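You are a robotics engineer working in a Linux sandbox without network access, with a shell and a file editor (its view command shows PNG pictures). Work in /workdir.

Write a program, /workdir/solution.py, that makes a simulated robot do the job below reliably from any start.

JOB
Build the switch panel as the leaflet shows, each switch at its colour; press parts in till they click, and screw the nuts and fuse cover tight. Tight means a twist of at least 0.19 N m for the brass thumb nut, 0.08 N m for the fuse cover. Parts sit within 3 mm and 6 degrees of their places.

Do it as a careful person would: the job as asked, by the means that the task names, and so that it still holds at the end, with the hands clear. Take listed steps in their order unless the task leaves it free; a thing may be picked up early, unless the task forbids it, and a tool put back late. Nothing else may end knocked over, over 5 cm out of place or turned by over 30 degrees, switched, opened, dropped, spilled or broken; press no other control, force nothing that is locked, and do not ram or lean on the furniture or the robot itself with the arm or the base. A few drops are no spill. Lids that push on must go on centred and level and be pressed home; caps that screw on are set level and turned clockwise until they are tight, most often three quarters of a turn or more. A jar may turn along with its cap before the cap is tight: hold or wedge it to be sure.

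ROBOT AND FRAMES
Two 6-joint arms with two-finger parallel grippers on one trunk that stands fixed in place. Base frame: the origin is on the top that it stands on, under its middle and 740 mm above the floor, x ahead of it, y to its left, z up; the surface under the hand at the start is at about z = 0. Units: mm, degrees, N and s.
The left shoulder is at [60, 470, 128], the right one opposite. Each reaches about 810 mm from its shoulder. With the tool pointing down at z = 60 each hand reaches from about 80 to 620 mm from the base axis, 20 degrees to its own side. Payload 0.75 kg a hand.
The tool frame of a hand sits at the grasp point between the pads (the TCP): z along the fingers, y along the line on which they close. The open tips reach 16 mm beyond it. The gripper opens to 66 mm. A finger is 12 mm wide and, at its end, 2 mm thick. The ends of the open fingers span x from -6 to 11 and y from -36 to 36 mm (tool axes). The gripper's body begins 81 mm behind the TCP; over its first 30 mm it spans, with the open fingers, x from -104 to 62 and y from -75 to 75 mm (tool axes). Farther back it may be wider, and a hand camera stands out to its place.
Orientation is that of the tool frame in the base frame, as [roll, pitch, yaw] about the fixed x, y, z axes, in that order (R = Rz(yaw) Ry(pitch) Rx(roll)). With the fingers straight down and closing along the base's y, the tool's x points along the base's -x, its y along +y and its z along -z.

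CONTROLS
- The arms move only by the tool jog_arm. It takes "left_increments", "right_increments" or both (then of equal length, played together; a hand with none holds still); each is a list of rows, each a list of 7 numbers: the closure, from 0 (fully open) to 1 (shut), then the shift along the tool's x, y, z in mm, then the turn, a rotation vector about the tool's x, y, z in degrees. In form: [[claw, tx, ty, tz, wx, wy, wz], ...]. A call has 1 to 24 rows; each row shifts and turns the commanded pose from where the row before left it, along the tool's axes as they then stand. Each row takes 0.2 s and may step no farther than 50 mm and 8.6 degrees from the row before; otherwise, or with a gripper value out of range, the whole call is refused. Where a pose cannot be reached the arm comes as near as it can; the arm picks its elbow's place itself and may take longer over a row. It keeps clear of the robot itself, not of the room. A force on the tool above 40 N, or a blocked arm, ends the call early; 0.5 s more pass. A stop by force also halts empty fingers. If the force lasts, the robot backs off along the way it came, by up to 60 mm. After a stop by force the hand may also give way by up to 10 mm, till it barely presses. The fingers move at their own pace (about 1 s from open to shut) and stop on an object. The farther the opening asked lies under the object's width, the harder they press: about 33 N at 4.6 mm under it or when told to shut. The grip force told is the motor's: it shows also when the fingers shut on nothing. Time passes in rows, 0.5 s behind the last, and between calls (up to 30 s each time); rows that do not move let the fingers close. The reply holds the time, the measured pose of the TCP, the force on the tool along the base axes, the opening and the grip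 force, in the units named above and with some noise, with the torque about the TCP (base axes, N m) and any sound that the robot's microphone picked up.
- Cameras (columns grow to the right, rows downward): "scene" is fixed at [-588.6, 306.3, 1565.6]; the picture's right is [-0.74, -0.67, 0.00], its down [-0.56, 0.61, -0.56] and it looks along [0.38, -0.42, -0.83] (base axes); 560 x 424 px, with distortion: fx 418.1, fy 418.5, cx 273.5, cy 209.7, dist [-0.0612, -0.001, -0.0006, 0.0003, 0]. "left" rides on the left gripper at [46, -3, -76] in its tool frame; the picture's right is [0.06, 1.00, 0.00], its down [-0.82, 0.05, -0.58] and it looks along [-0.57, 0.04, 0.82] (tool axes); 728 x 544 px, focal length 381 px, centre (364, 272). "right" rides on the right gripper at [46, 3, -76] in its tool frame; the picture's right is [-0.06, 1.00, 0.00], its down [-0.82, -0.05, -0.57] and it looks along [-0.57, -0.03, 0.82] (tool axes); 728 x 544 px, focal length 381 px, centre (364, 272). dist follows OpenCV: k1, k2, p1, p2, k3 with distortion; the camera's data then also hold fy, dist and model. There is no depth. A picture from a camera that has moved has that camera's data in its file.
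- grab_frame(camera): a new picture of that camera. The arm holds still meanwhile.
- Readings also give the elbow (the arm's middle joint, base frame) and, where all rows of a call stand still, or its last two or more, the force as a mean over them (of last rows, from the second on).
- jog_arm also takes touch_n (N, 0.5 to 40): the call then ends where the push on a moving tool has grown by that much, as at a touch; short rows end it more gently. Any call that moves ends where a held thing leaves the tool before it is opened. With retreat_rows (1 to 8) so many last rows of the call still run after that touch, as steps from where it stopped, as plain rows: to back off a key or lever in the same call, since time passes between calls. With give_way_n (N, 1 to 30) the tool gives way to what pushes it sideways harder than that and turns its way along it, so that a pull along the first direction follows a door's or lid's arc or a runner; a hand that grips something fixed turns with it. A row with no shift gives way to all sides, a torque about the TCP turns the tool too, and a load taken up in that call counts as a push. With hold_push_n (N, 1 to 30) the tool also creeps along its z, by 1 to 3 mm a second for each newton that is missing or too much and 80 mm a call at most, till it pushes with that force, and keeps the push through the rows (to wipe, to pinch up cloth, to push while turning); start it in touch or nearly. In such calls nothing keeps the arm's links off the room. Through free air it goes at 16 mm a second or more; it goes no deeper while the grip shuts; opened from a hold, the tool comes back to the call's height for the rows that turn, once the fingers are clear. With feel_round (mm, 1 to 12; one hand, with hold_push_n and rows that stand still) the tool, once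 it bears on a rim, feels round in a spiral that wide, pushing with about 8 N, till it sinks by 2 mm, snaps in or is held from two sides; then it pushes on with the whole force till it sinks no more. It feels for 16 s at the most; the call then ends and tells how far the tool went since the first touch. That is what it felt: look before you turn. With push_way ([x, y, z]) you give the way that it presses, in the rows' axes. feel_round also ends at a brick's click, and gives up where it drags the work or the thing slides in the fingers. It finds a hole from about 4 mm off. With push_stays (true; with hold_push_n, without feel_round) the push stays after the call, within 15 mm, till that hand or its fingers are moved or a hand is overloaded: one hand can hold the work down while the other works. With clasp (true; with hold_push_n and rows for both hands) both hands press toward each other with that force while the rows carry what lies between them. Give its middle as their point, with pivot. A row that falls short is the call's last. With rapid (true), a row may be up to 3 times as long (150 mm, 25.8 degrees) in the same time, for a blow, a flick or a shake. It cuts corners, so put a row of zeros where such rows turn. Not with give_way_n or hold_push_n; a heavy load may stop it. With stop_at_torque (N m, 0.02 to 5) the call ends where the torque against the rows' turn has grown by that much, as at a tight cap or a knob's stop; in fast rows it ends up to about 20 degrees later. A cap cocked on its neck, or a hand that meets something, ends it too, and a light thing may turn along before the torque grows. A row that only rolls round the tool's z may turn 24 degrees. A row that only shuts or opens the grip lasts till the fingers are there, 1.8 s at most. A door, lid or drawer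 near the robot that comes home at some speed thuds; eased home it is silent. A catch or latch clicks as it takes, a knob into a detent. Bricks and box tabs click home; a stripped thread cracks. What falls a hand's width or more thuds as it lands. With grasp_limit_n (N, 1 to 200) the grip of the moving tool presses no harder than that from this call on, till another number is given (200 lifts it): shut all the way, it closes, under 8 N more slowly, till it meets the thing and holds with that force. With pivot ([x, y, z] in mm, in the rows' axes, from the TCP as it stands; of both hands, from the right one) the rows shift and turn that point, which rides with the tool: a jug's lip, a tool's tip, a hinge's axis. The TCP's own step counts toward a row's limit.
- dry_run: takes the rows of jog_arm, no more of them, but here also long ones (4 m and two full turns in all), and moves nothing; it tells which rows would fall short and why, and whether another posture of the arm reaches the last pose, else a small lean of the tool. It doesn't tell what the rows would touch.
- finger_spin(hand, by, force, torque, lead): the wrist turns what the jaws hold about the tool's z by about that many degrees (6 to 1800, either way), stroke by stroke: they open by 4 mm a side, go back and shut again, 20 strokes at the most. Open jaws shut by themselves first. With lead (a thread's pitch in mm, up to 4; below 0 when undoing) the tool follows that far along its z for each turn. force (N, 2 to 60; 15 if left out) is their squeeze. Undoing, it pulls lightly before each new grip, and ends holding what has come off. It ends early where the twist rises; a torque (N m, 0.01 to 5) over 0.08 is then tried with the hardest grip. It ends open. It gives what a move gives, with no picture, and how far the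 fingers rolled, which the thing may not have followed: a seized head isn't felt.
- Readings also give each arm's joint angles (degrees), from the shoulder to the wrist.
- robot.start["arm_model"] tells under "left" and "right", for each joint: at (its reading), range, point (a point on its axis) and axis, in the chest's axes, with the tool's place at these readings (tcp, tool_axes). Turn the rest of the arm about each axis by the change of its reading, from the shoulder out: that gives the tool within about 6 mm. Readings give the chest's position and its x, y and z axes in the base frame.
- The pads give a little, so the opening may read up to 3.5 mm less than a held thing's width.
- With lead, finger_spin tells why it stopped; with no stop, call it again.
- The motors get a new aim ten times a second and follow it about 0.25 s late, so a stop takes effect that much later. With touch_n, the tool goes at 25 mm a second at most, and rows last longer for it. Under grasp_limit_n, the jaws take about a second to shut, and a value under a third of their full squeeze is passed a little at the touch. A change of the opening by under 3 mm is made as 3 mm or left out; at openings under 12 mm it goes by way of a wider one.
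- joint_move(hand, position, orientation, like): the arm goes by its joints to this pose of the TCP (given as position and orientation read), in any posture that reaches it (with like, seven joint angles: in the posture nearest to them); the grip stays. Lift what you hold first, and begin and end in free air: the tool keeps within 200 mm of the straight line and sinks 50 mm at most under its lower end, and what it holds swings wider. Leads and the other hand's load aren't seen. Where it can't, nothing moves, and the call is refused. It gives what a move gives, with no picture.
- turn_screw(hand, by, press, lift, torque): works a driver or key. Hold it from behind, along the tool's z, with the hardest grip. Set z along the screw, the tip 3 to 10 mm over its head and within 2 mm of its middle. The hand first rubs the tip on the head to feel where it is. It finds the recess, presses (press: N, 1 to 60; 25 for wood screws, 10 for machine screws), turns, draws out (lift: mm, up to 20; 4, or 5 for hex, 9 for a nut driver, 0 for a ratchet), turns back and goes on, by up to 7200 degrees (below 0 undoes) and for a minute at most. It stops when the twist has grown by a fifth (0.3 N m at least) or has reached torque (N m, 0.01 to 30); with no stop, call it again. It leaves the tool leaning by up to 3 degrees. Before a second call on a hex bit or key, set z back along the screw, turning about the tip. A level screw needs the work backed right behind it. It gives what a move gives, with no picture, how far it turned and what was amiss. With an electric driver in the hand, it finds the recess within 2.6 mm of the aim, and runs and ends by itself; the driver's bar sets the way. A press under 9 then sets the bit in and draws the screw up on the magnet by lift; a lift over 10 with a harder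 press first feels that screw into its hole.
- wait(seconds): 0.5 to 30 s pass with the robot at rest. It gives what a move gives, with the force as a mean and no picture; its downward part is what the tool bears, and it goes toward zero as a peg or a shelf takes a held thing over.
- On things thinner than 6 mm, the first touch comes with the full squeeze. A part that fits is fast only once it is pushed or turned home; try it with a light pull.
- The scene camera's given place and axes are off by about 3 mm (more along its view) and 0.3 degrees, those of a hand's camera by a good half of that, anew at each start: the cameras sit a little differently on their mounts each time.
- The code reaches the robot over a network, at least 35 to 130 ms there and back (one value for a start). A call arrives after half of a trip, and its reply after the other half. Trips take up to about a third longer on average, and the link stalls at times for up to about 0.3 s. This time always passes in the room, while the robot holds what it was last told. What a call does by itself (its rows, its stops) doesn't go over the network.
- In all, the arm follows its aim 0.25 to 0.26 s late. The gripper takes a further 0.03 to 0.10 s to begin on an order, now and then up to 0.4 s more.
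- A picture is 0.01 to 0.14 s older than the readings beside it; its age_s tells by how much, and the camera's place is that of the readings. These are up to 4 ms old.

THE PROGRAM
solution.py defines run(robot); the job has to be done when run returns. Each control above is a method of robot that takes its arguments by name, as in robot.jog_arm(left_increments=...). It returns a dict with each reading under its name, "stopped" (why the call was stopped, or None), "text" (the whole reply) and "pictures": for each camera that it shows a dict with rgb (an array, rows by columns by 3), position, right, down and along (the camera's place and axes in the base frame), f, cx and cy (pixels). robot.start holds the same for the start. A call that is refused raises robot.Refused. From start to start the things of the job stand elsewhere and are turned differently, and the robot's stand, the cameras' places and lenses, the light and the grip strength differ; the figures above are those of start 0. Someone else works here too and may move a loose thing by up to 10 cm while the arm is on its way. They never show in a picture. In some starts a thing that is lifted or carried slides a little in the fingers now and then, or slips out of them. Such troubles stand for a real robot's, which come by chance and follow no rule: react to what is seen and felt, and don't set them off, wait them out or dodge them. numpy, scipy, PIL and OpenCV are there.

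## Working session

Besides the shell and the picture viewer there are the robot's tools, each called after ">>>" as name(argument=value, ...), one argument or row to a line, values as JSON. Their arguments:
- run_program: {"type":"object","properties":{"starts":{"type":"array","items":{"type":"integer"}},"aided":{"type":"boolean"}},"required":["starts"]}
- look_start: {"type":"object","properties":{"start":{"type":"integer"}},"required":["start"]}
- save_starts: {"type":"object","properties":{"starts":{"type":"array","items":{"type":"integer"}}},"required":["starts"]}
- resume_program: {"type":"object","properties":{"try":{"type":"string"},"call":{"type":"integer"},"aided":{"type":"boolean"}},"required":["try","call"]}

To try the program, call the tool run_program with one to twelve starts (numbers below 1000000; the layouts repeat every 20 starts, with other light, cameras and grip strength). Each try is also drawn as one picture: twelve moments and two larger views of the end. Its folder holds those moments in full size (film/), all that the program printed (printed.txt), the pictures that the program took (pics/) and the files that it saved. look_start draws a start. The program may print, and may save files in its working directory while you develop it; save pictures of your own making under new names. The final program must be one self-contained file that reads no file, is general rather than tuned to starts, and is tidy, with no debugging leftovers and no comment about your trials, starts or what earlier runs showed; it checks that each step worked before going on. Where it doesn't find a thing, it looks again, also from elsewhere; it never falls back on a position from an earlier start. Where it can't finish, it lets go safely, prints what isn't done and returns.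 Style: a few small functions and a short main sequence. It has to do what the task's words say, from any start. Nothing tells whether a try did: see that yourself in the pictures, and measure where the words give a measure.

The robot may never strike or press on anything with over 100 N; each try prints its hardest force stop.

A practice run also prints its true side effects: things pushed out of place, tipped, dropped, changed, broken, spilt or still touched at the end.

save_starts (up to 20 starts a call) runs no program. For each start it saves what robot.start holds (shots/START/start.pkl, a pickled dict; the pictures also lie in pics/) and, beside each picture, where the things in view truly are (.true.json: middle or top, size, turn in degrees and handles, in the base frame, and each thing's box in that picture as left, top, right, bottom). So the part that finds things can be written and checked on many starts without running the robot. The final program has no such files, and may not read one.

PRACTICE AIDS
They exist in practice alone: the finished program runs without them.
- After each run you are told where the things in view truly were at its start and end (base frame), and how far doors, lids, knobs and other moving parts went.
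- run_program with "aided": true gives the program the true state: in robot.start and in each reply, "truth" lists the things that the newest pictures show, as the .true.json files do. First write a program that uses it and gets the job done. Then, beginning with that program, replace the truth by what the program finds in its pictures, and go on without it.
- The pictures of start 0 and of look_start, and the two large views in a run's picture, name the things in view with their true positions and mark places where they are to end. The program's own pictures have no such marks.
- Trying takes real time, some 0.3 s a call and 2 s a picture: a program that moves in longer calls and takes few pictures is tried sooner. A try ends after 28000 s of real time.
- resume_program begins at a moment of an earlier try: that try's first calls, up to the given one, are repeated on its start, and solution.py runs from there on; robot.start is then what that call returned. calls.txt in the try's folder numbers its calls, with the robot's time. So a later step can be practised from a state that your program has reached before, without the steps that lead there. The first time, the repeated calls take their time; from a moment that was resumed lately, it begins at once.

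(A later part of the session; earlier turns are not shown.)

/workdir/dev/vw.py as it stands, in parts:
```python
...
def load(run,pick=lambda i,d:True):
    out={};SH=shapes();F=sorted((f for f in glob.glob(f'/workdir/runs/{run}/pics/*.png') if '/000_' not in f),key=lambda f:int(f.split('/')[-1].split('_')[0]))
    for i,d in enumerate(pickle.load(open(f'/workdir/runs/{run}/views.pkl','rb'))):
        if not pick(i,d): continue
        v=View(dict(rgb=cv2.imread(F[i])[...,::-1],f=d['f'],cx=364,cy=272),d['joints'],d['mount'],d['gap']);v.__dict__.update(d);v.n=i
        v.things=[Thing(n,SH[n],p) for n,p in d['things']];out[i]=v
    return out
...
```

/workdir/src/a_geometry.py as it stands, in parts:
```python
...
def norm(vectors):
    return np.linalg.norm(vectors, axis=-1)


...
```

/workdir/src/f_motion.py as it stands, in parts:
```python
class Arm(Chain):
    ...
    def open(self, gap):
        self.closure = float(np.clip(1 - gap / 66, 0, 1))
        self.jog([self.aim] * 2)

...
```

View /workdir/pics/in024.png

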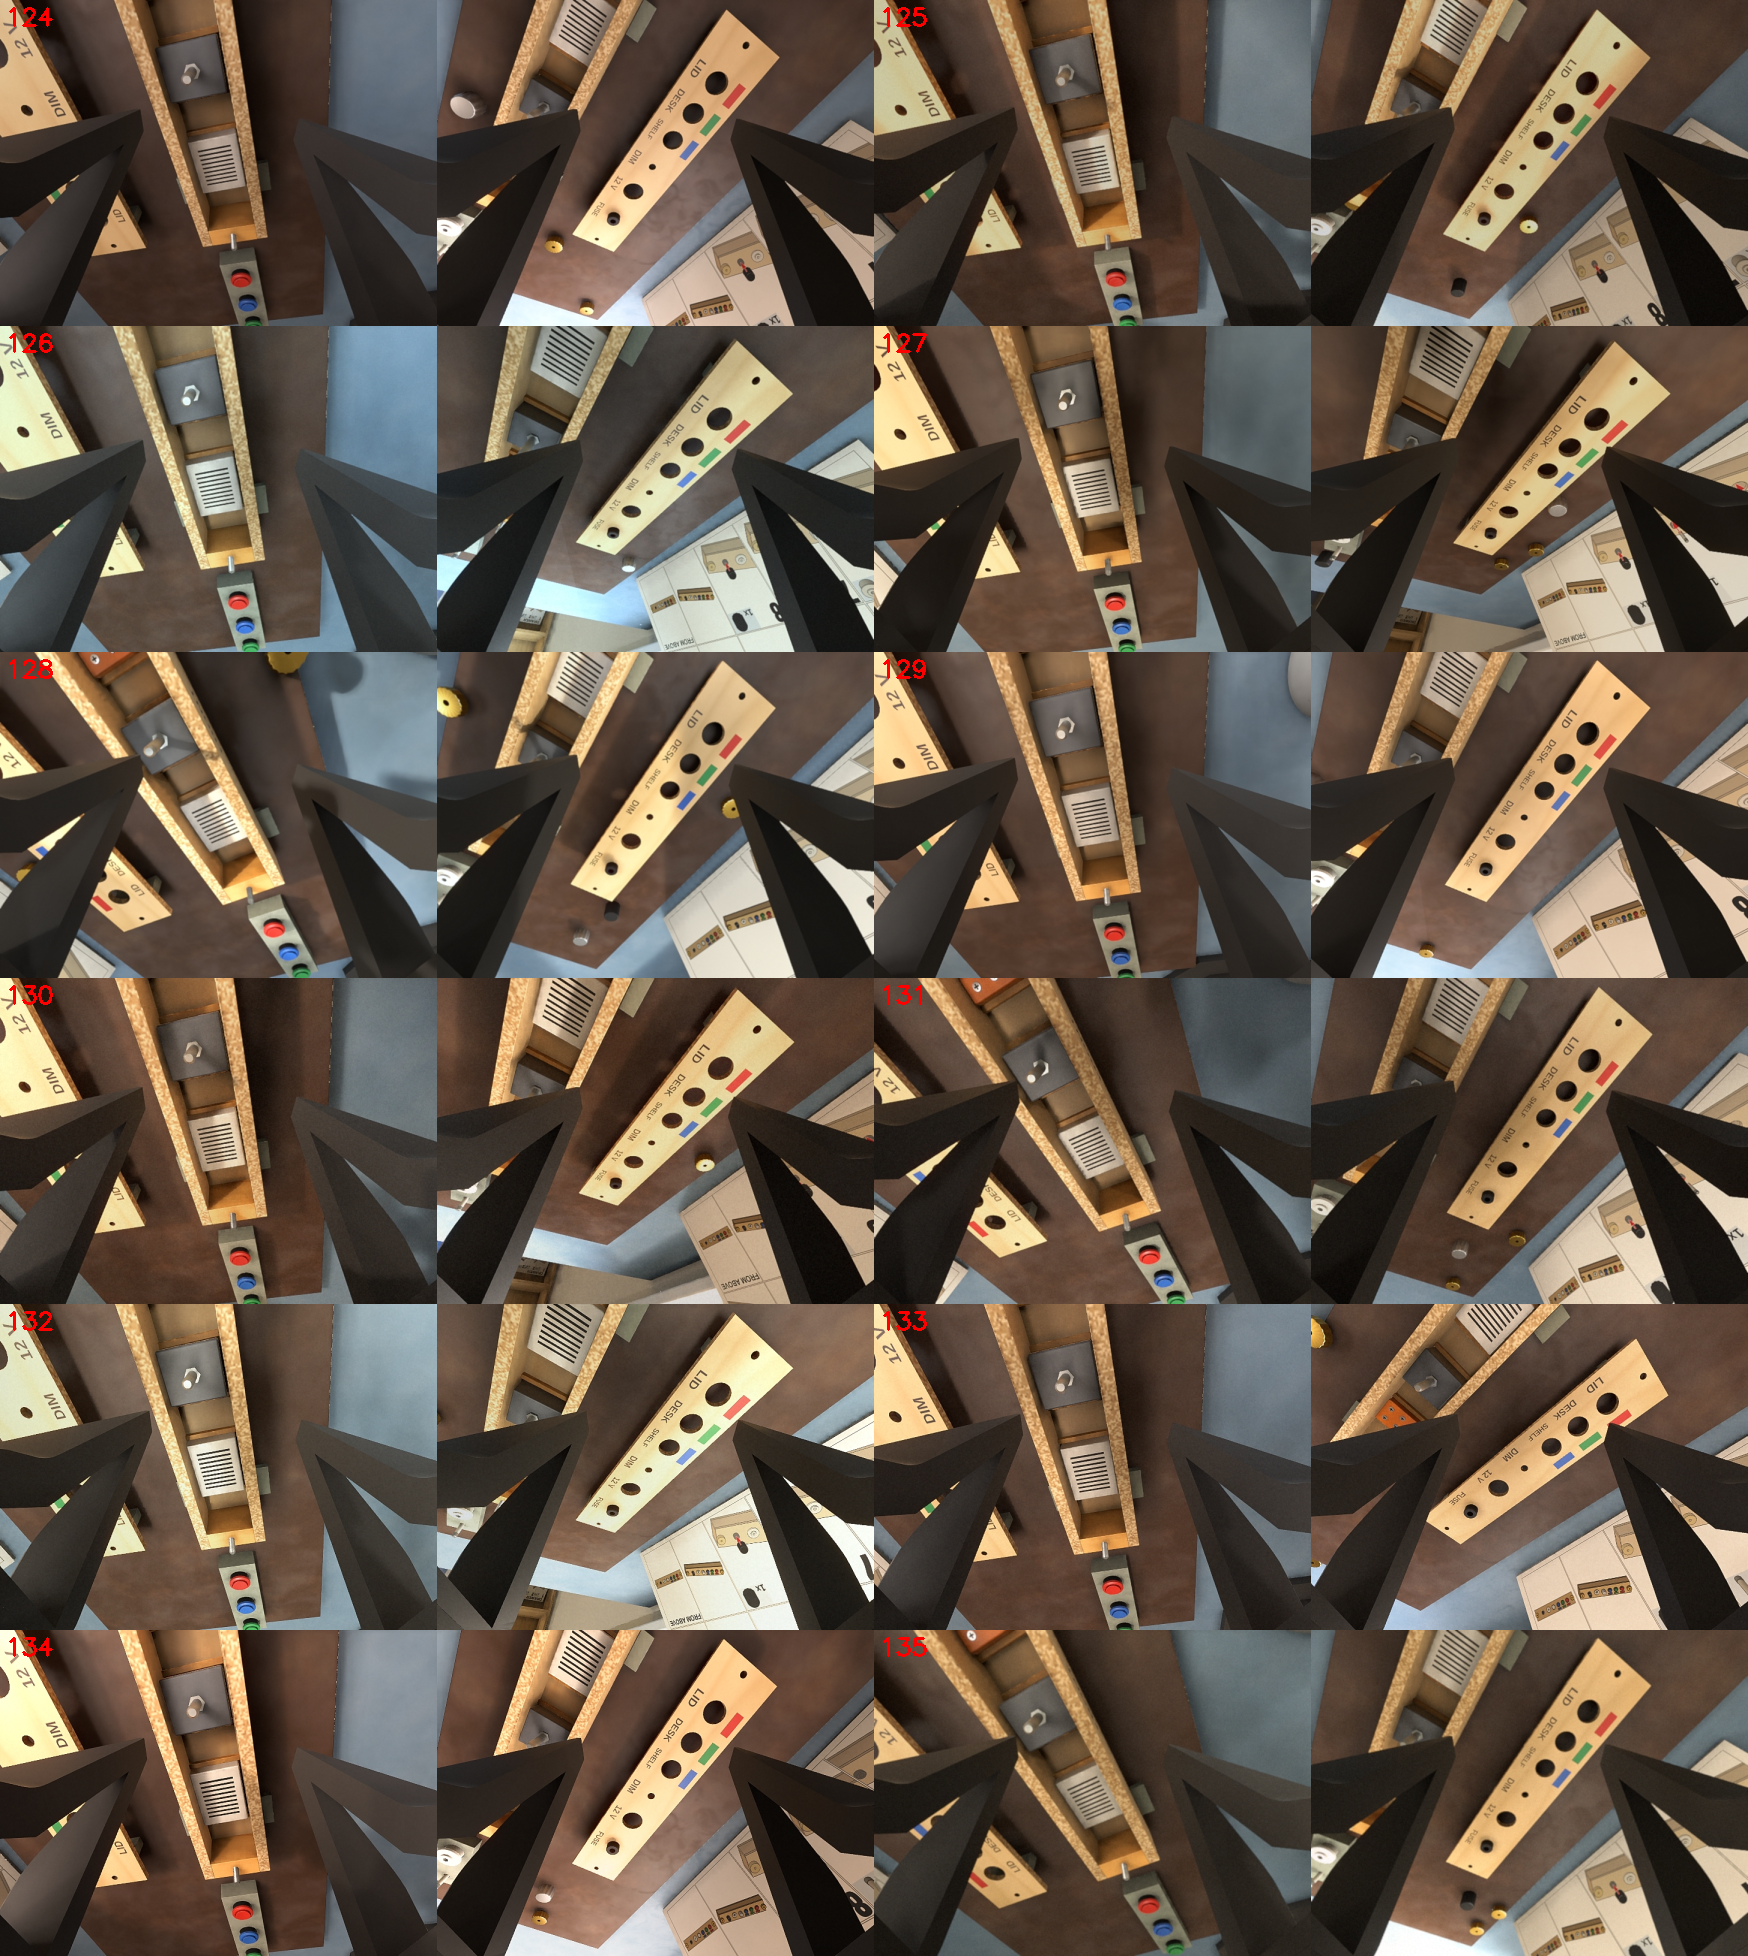

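View /workdir/pics/fuse024.png

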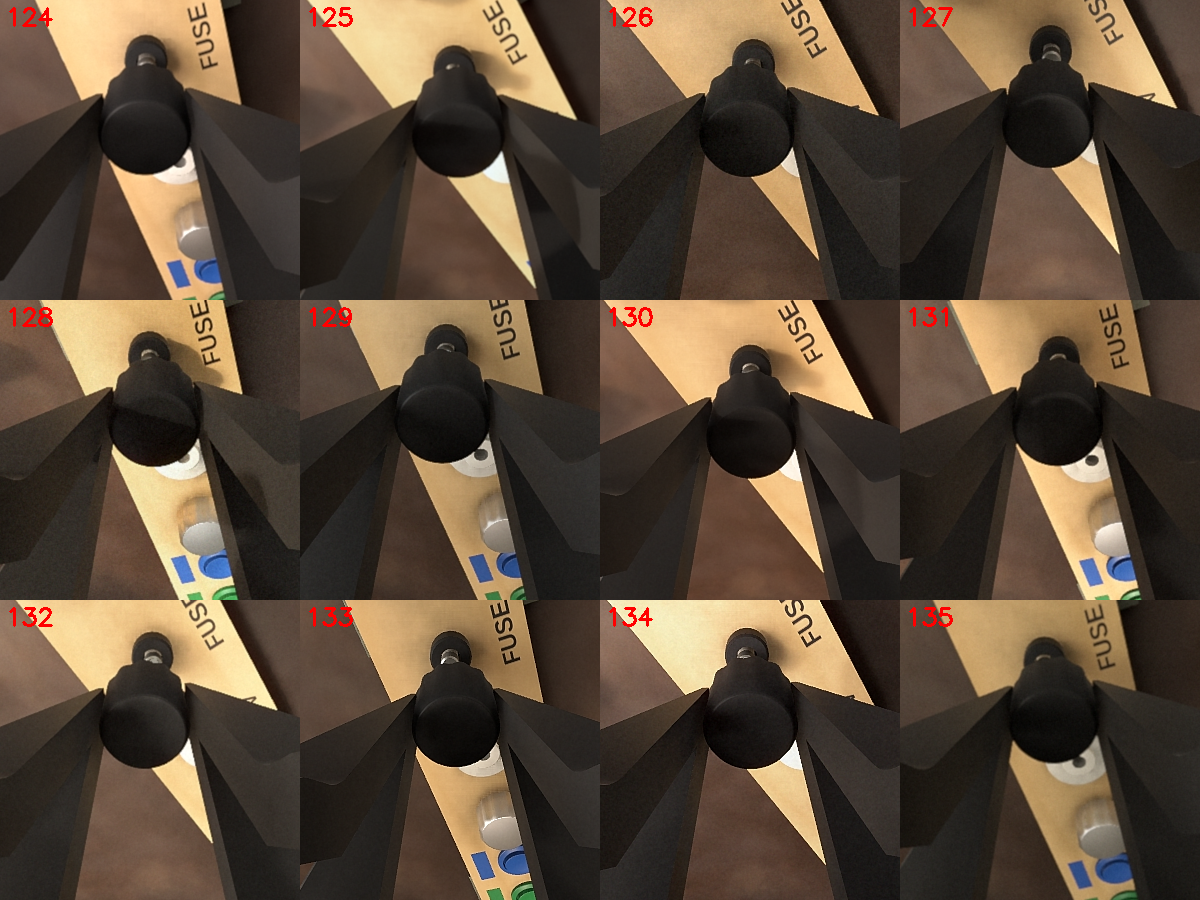

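```bash
cd /workdir && python - <<'E'
import glob,cv2,json,numpy as np
board={124:(370,10),127:(370,-40),129:(270,10),135:(270,10),133:(370,60)}
A=[]
def tile(f,t):
    im=cv2.resize(cv2.imread(f),(364,272),interpolation=cv2.INTER_AREA);cv2.putText(im,t,(5,22),0,0.7,(0,0,255),2);return im
for s,b in list(board.items())[::-1]:
    fs=sorted(glob.glob(f'runs/024_start{s}/pics/*.png'),key=lambda f:int(f.split('/')[-1].split('_')[0]))
    J=[json.load(open(f[:-3]+'json')) for f in fs]
    def aims(j,p):
        d=np.r_[b,0]+p-j['position'];n=np.linalg.norm(d);return np.degrees(np.arccos(d@j['along']/n))<9 and 160<n<300
    end=next(i for i,j in enumerate(J) if i>35 and aims(j,(-65,70,28)) and aims(J[i+1],(50,0,43)))
    i=[i for i in range(end) if aims(J[i],(-65,-64,27))][-1]
    A.append(tile(fs[i],str(s)))
n=[i for i in range(end,len(J)) if aims(J[i],(-65,-131,65))];l=[i for i in range(end,len(J)) if aims(J[i],(-65,131,65)) and i<n[0]]
print(end,l,n)
A+=[tile(fs[i],'124 #%d'%i) for i in range(l[-1]+1,l[-1]+21)]
cv2.imwrite('pics/blk024.png',np.vstack([np.hstack(A[i:i+5]) for i in range(0,25,5)]))
E
```

```text
55 [77, 78, 79, 80] [95, 96, 97, 98]
```

View /workdir/pics/blk024.png

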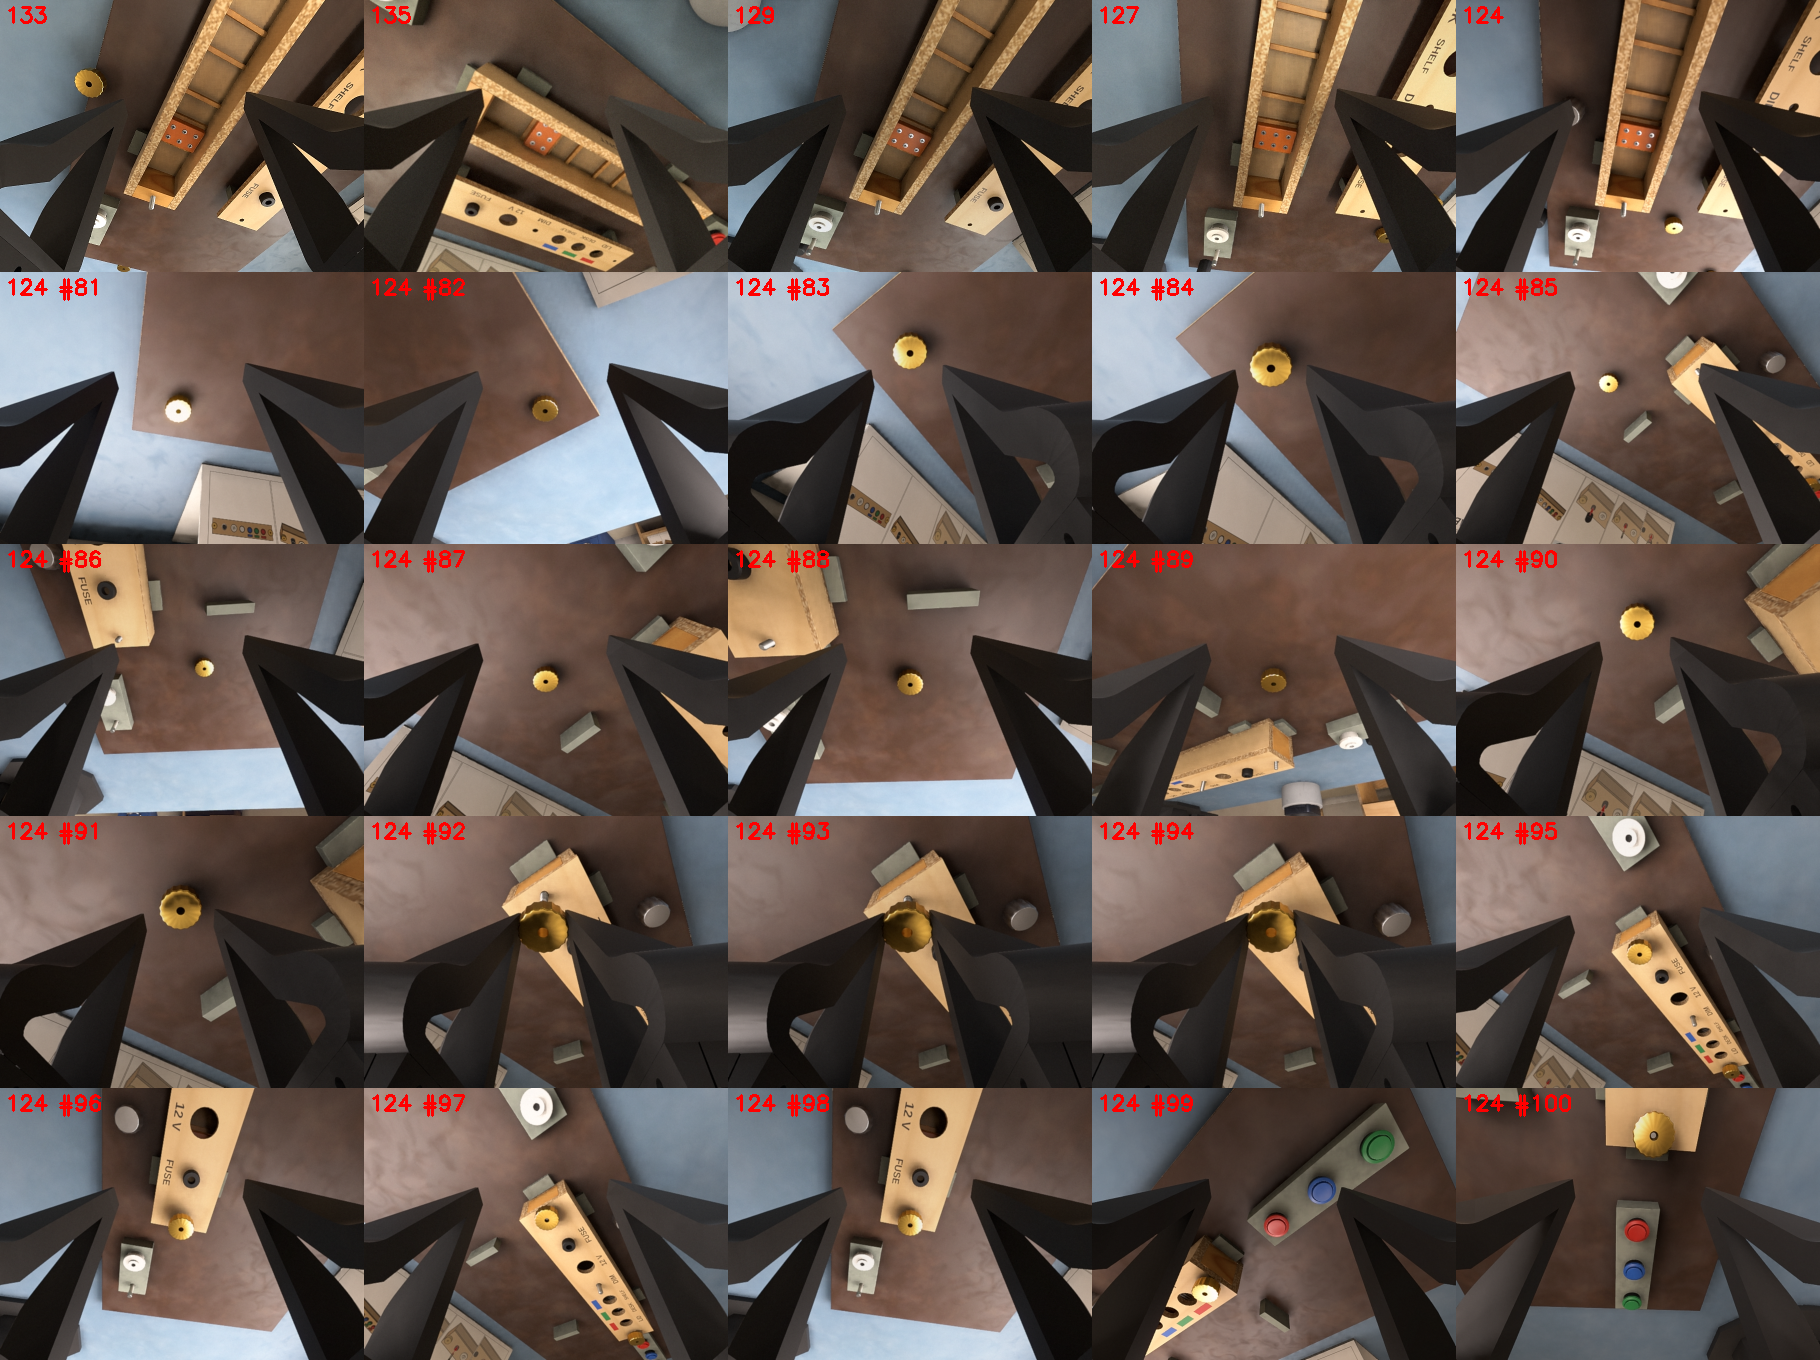

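```bash
cd /workdir && cmp solution.py runs/024_start135/solution.py && cmp solution.py bak/sol024_final.py && echo "final build = tested build"; grep -n "#" solution.py | grep -v -- "-----"; grep -n "^import\|^from\|print(" solution.py
```

```text
final build = tested build
173:# Sections through a finger in the tool frame: x from and to, y from and to (from the opening outward), z.
269:        self.started = np.clip(7.5, entry - 14, entry - 2)  # From this height over its seat it may be let go.
524:        # The base's twist in the board frame, the joints' offsets and the twist of the camera on its mount.
739:# Where the left hand's camera looks in a survey (the right one's mirrors it): x, y, yaw, pitch and distance.
7:import contextlib
8:import copy
9:import itertools
11:import cv2
12:import numpy as np
13:from scipy.spatial.transform import Rotation
1492:    print(f"{part.name}: twist {twist:.2f} N m")
1519:            print(f"{part.name}: {trouble}")
1543:        print("The panel is built.")
1545:        print(f"Stopped: {trouble}. Not done:", ", ".join(part.name for part in bench.parts if not part.fitted))
```

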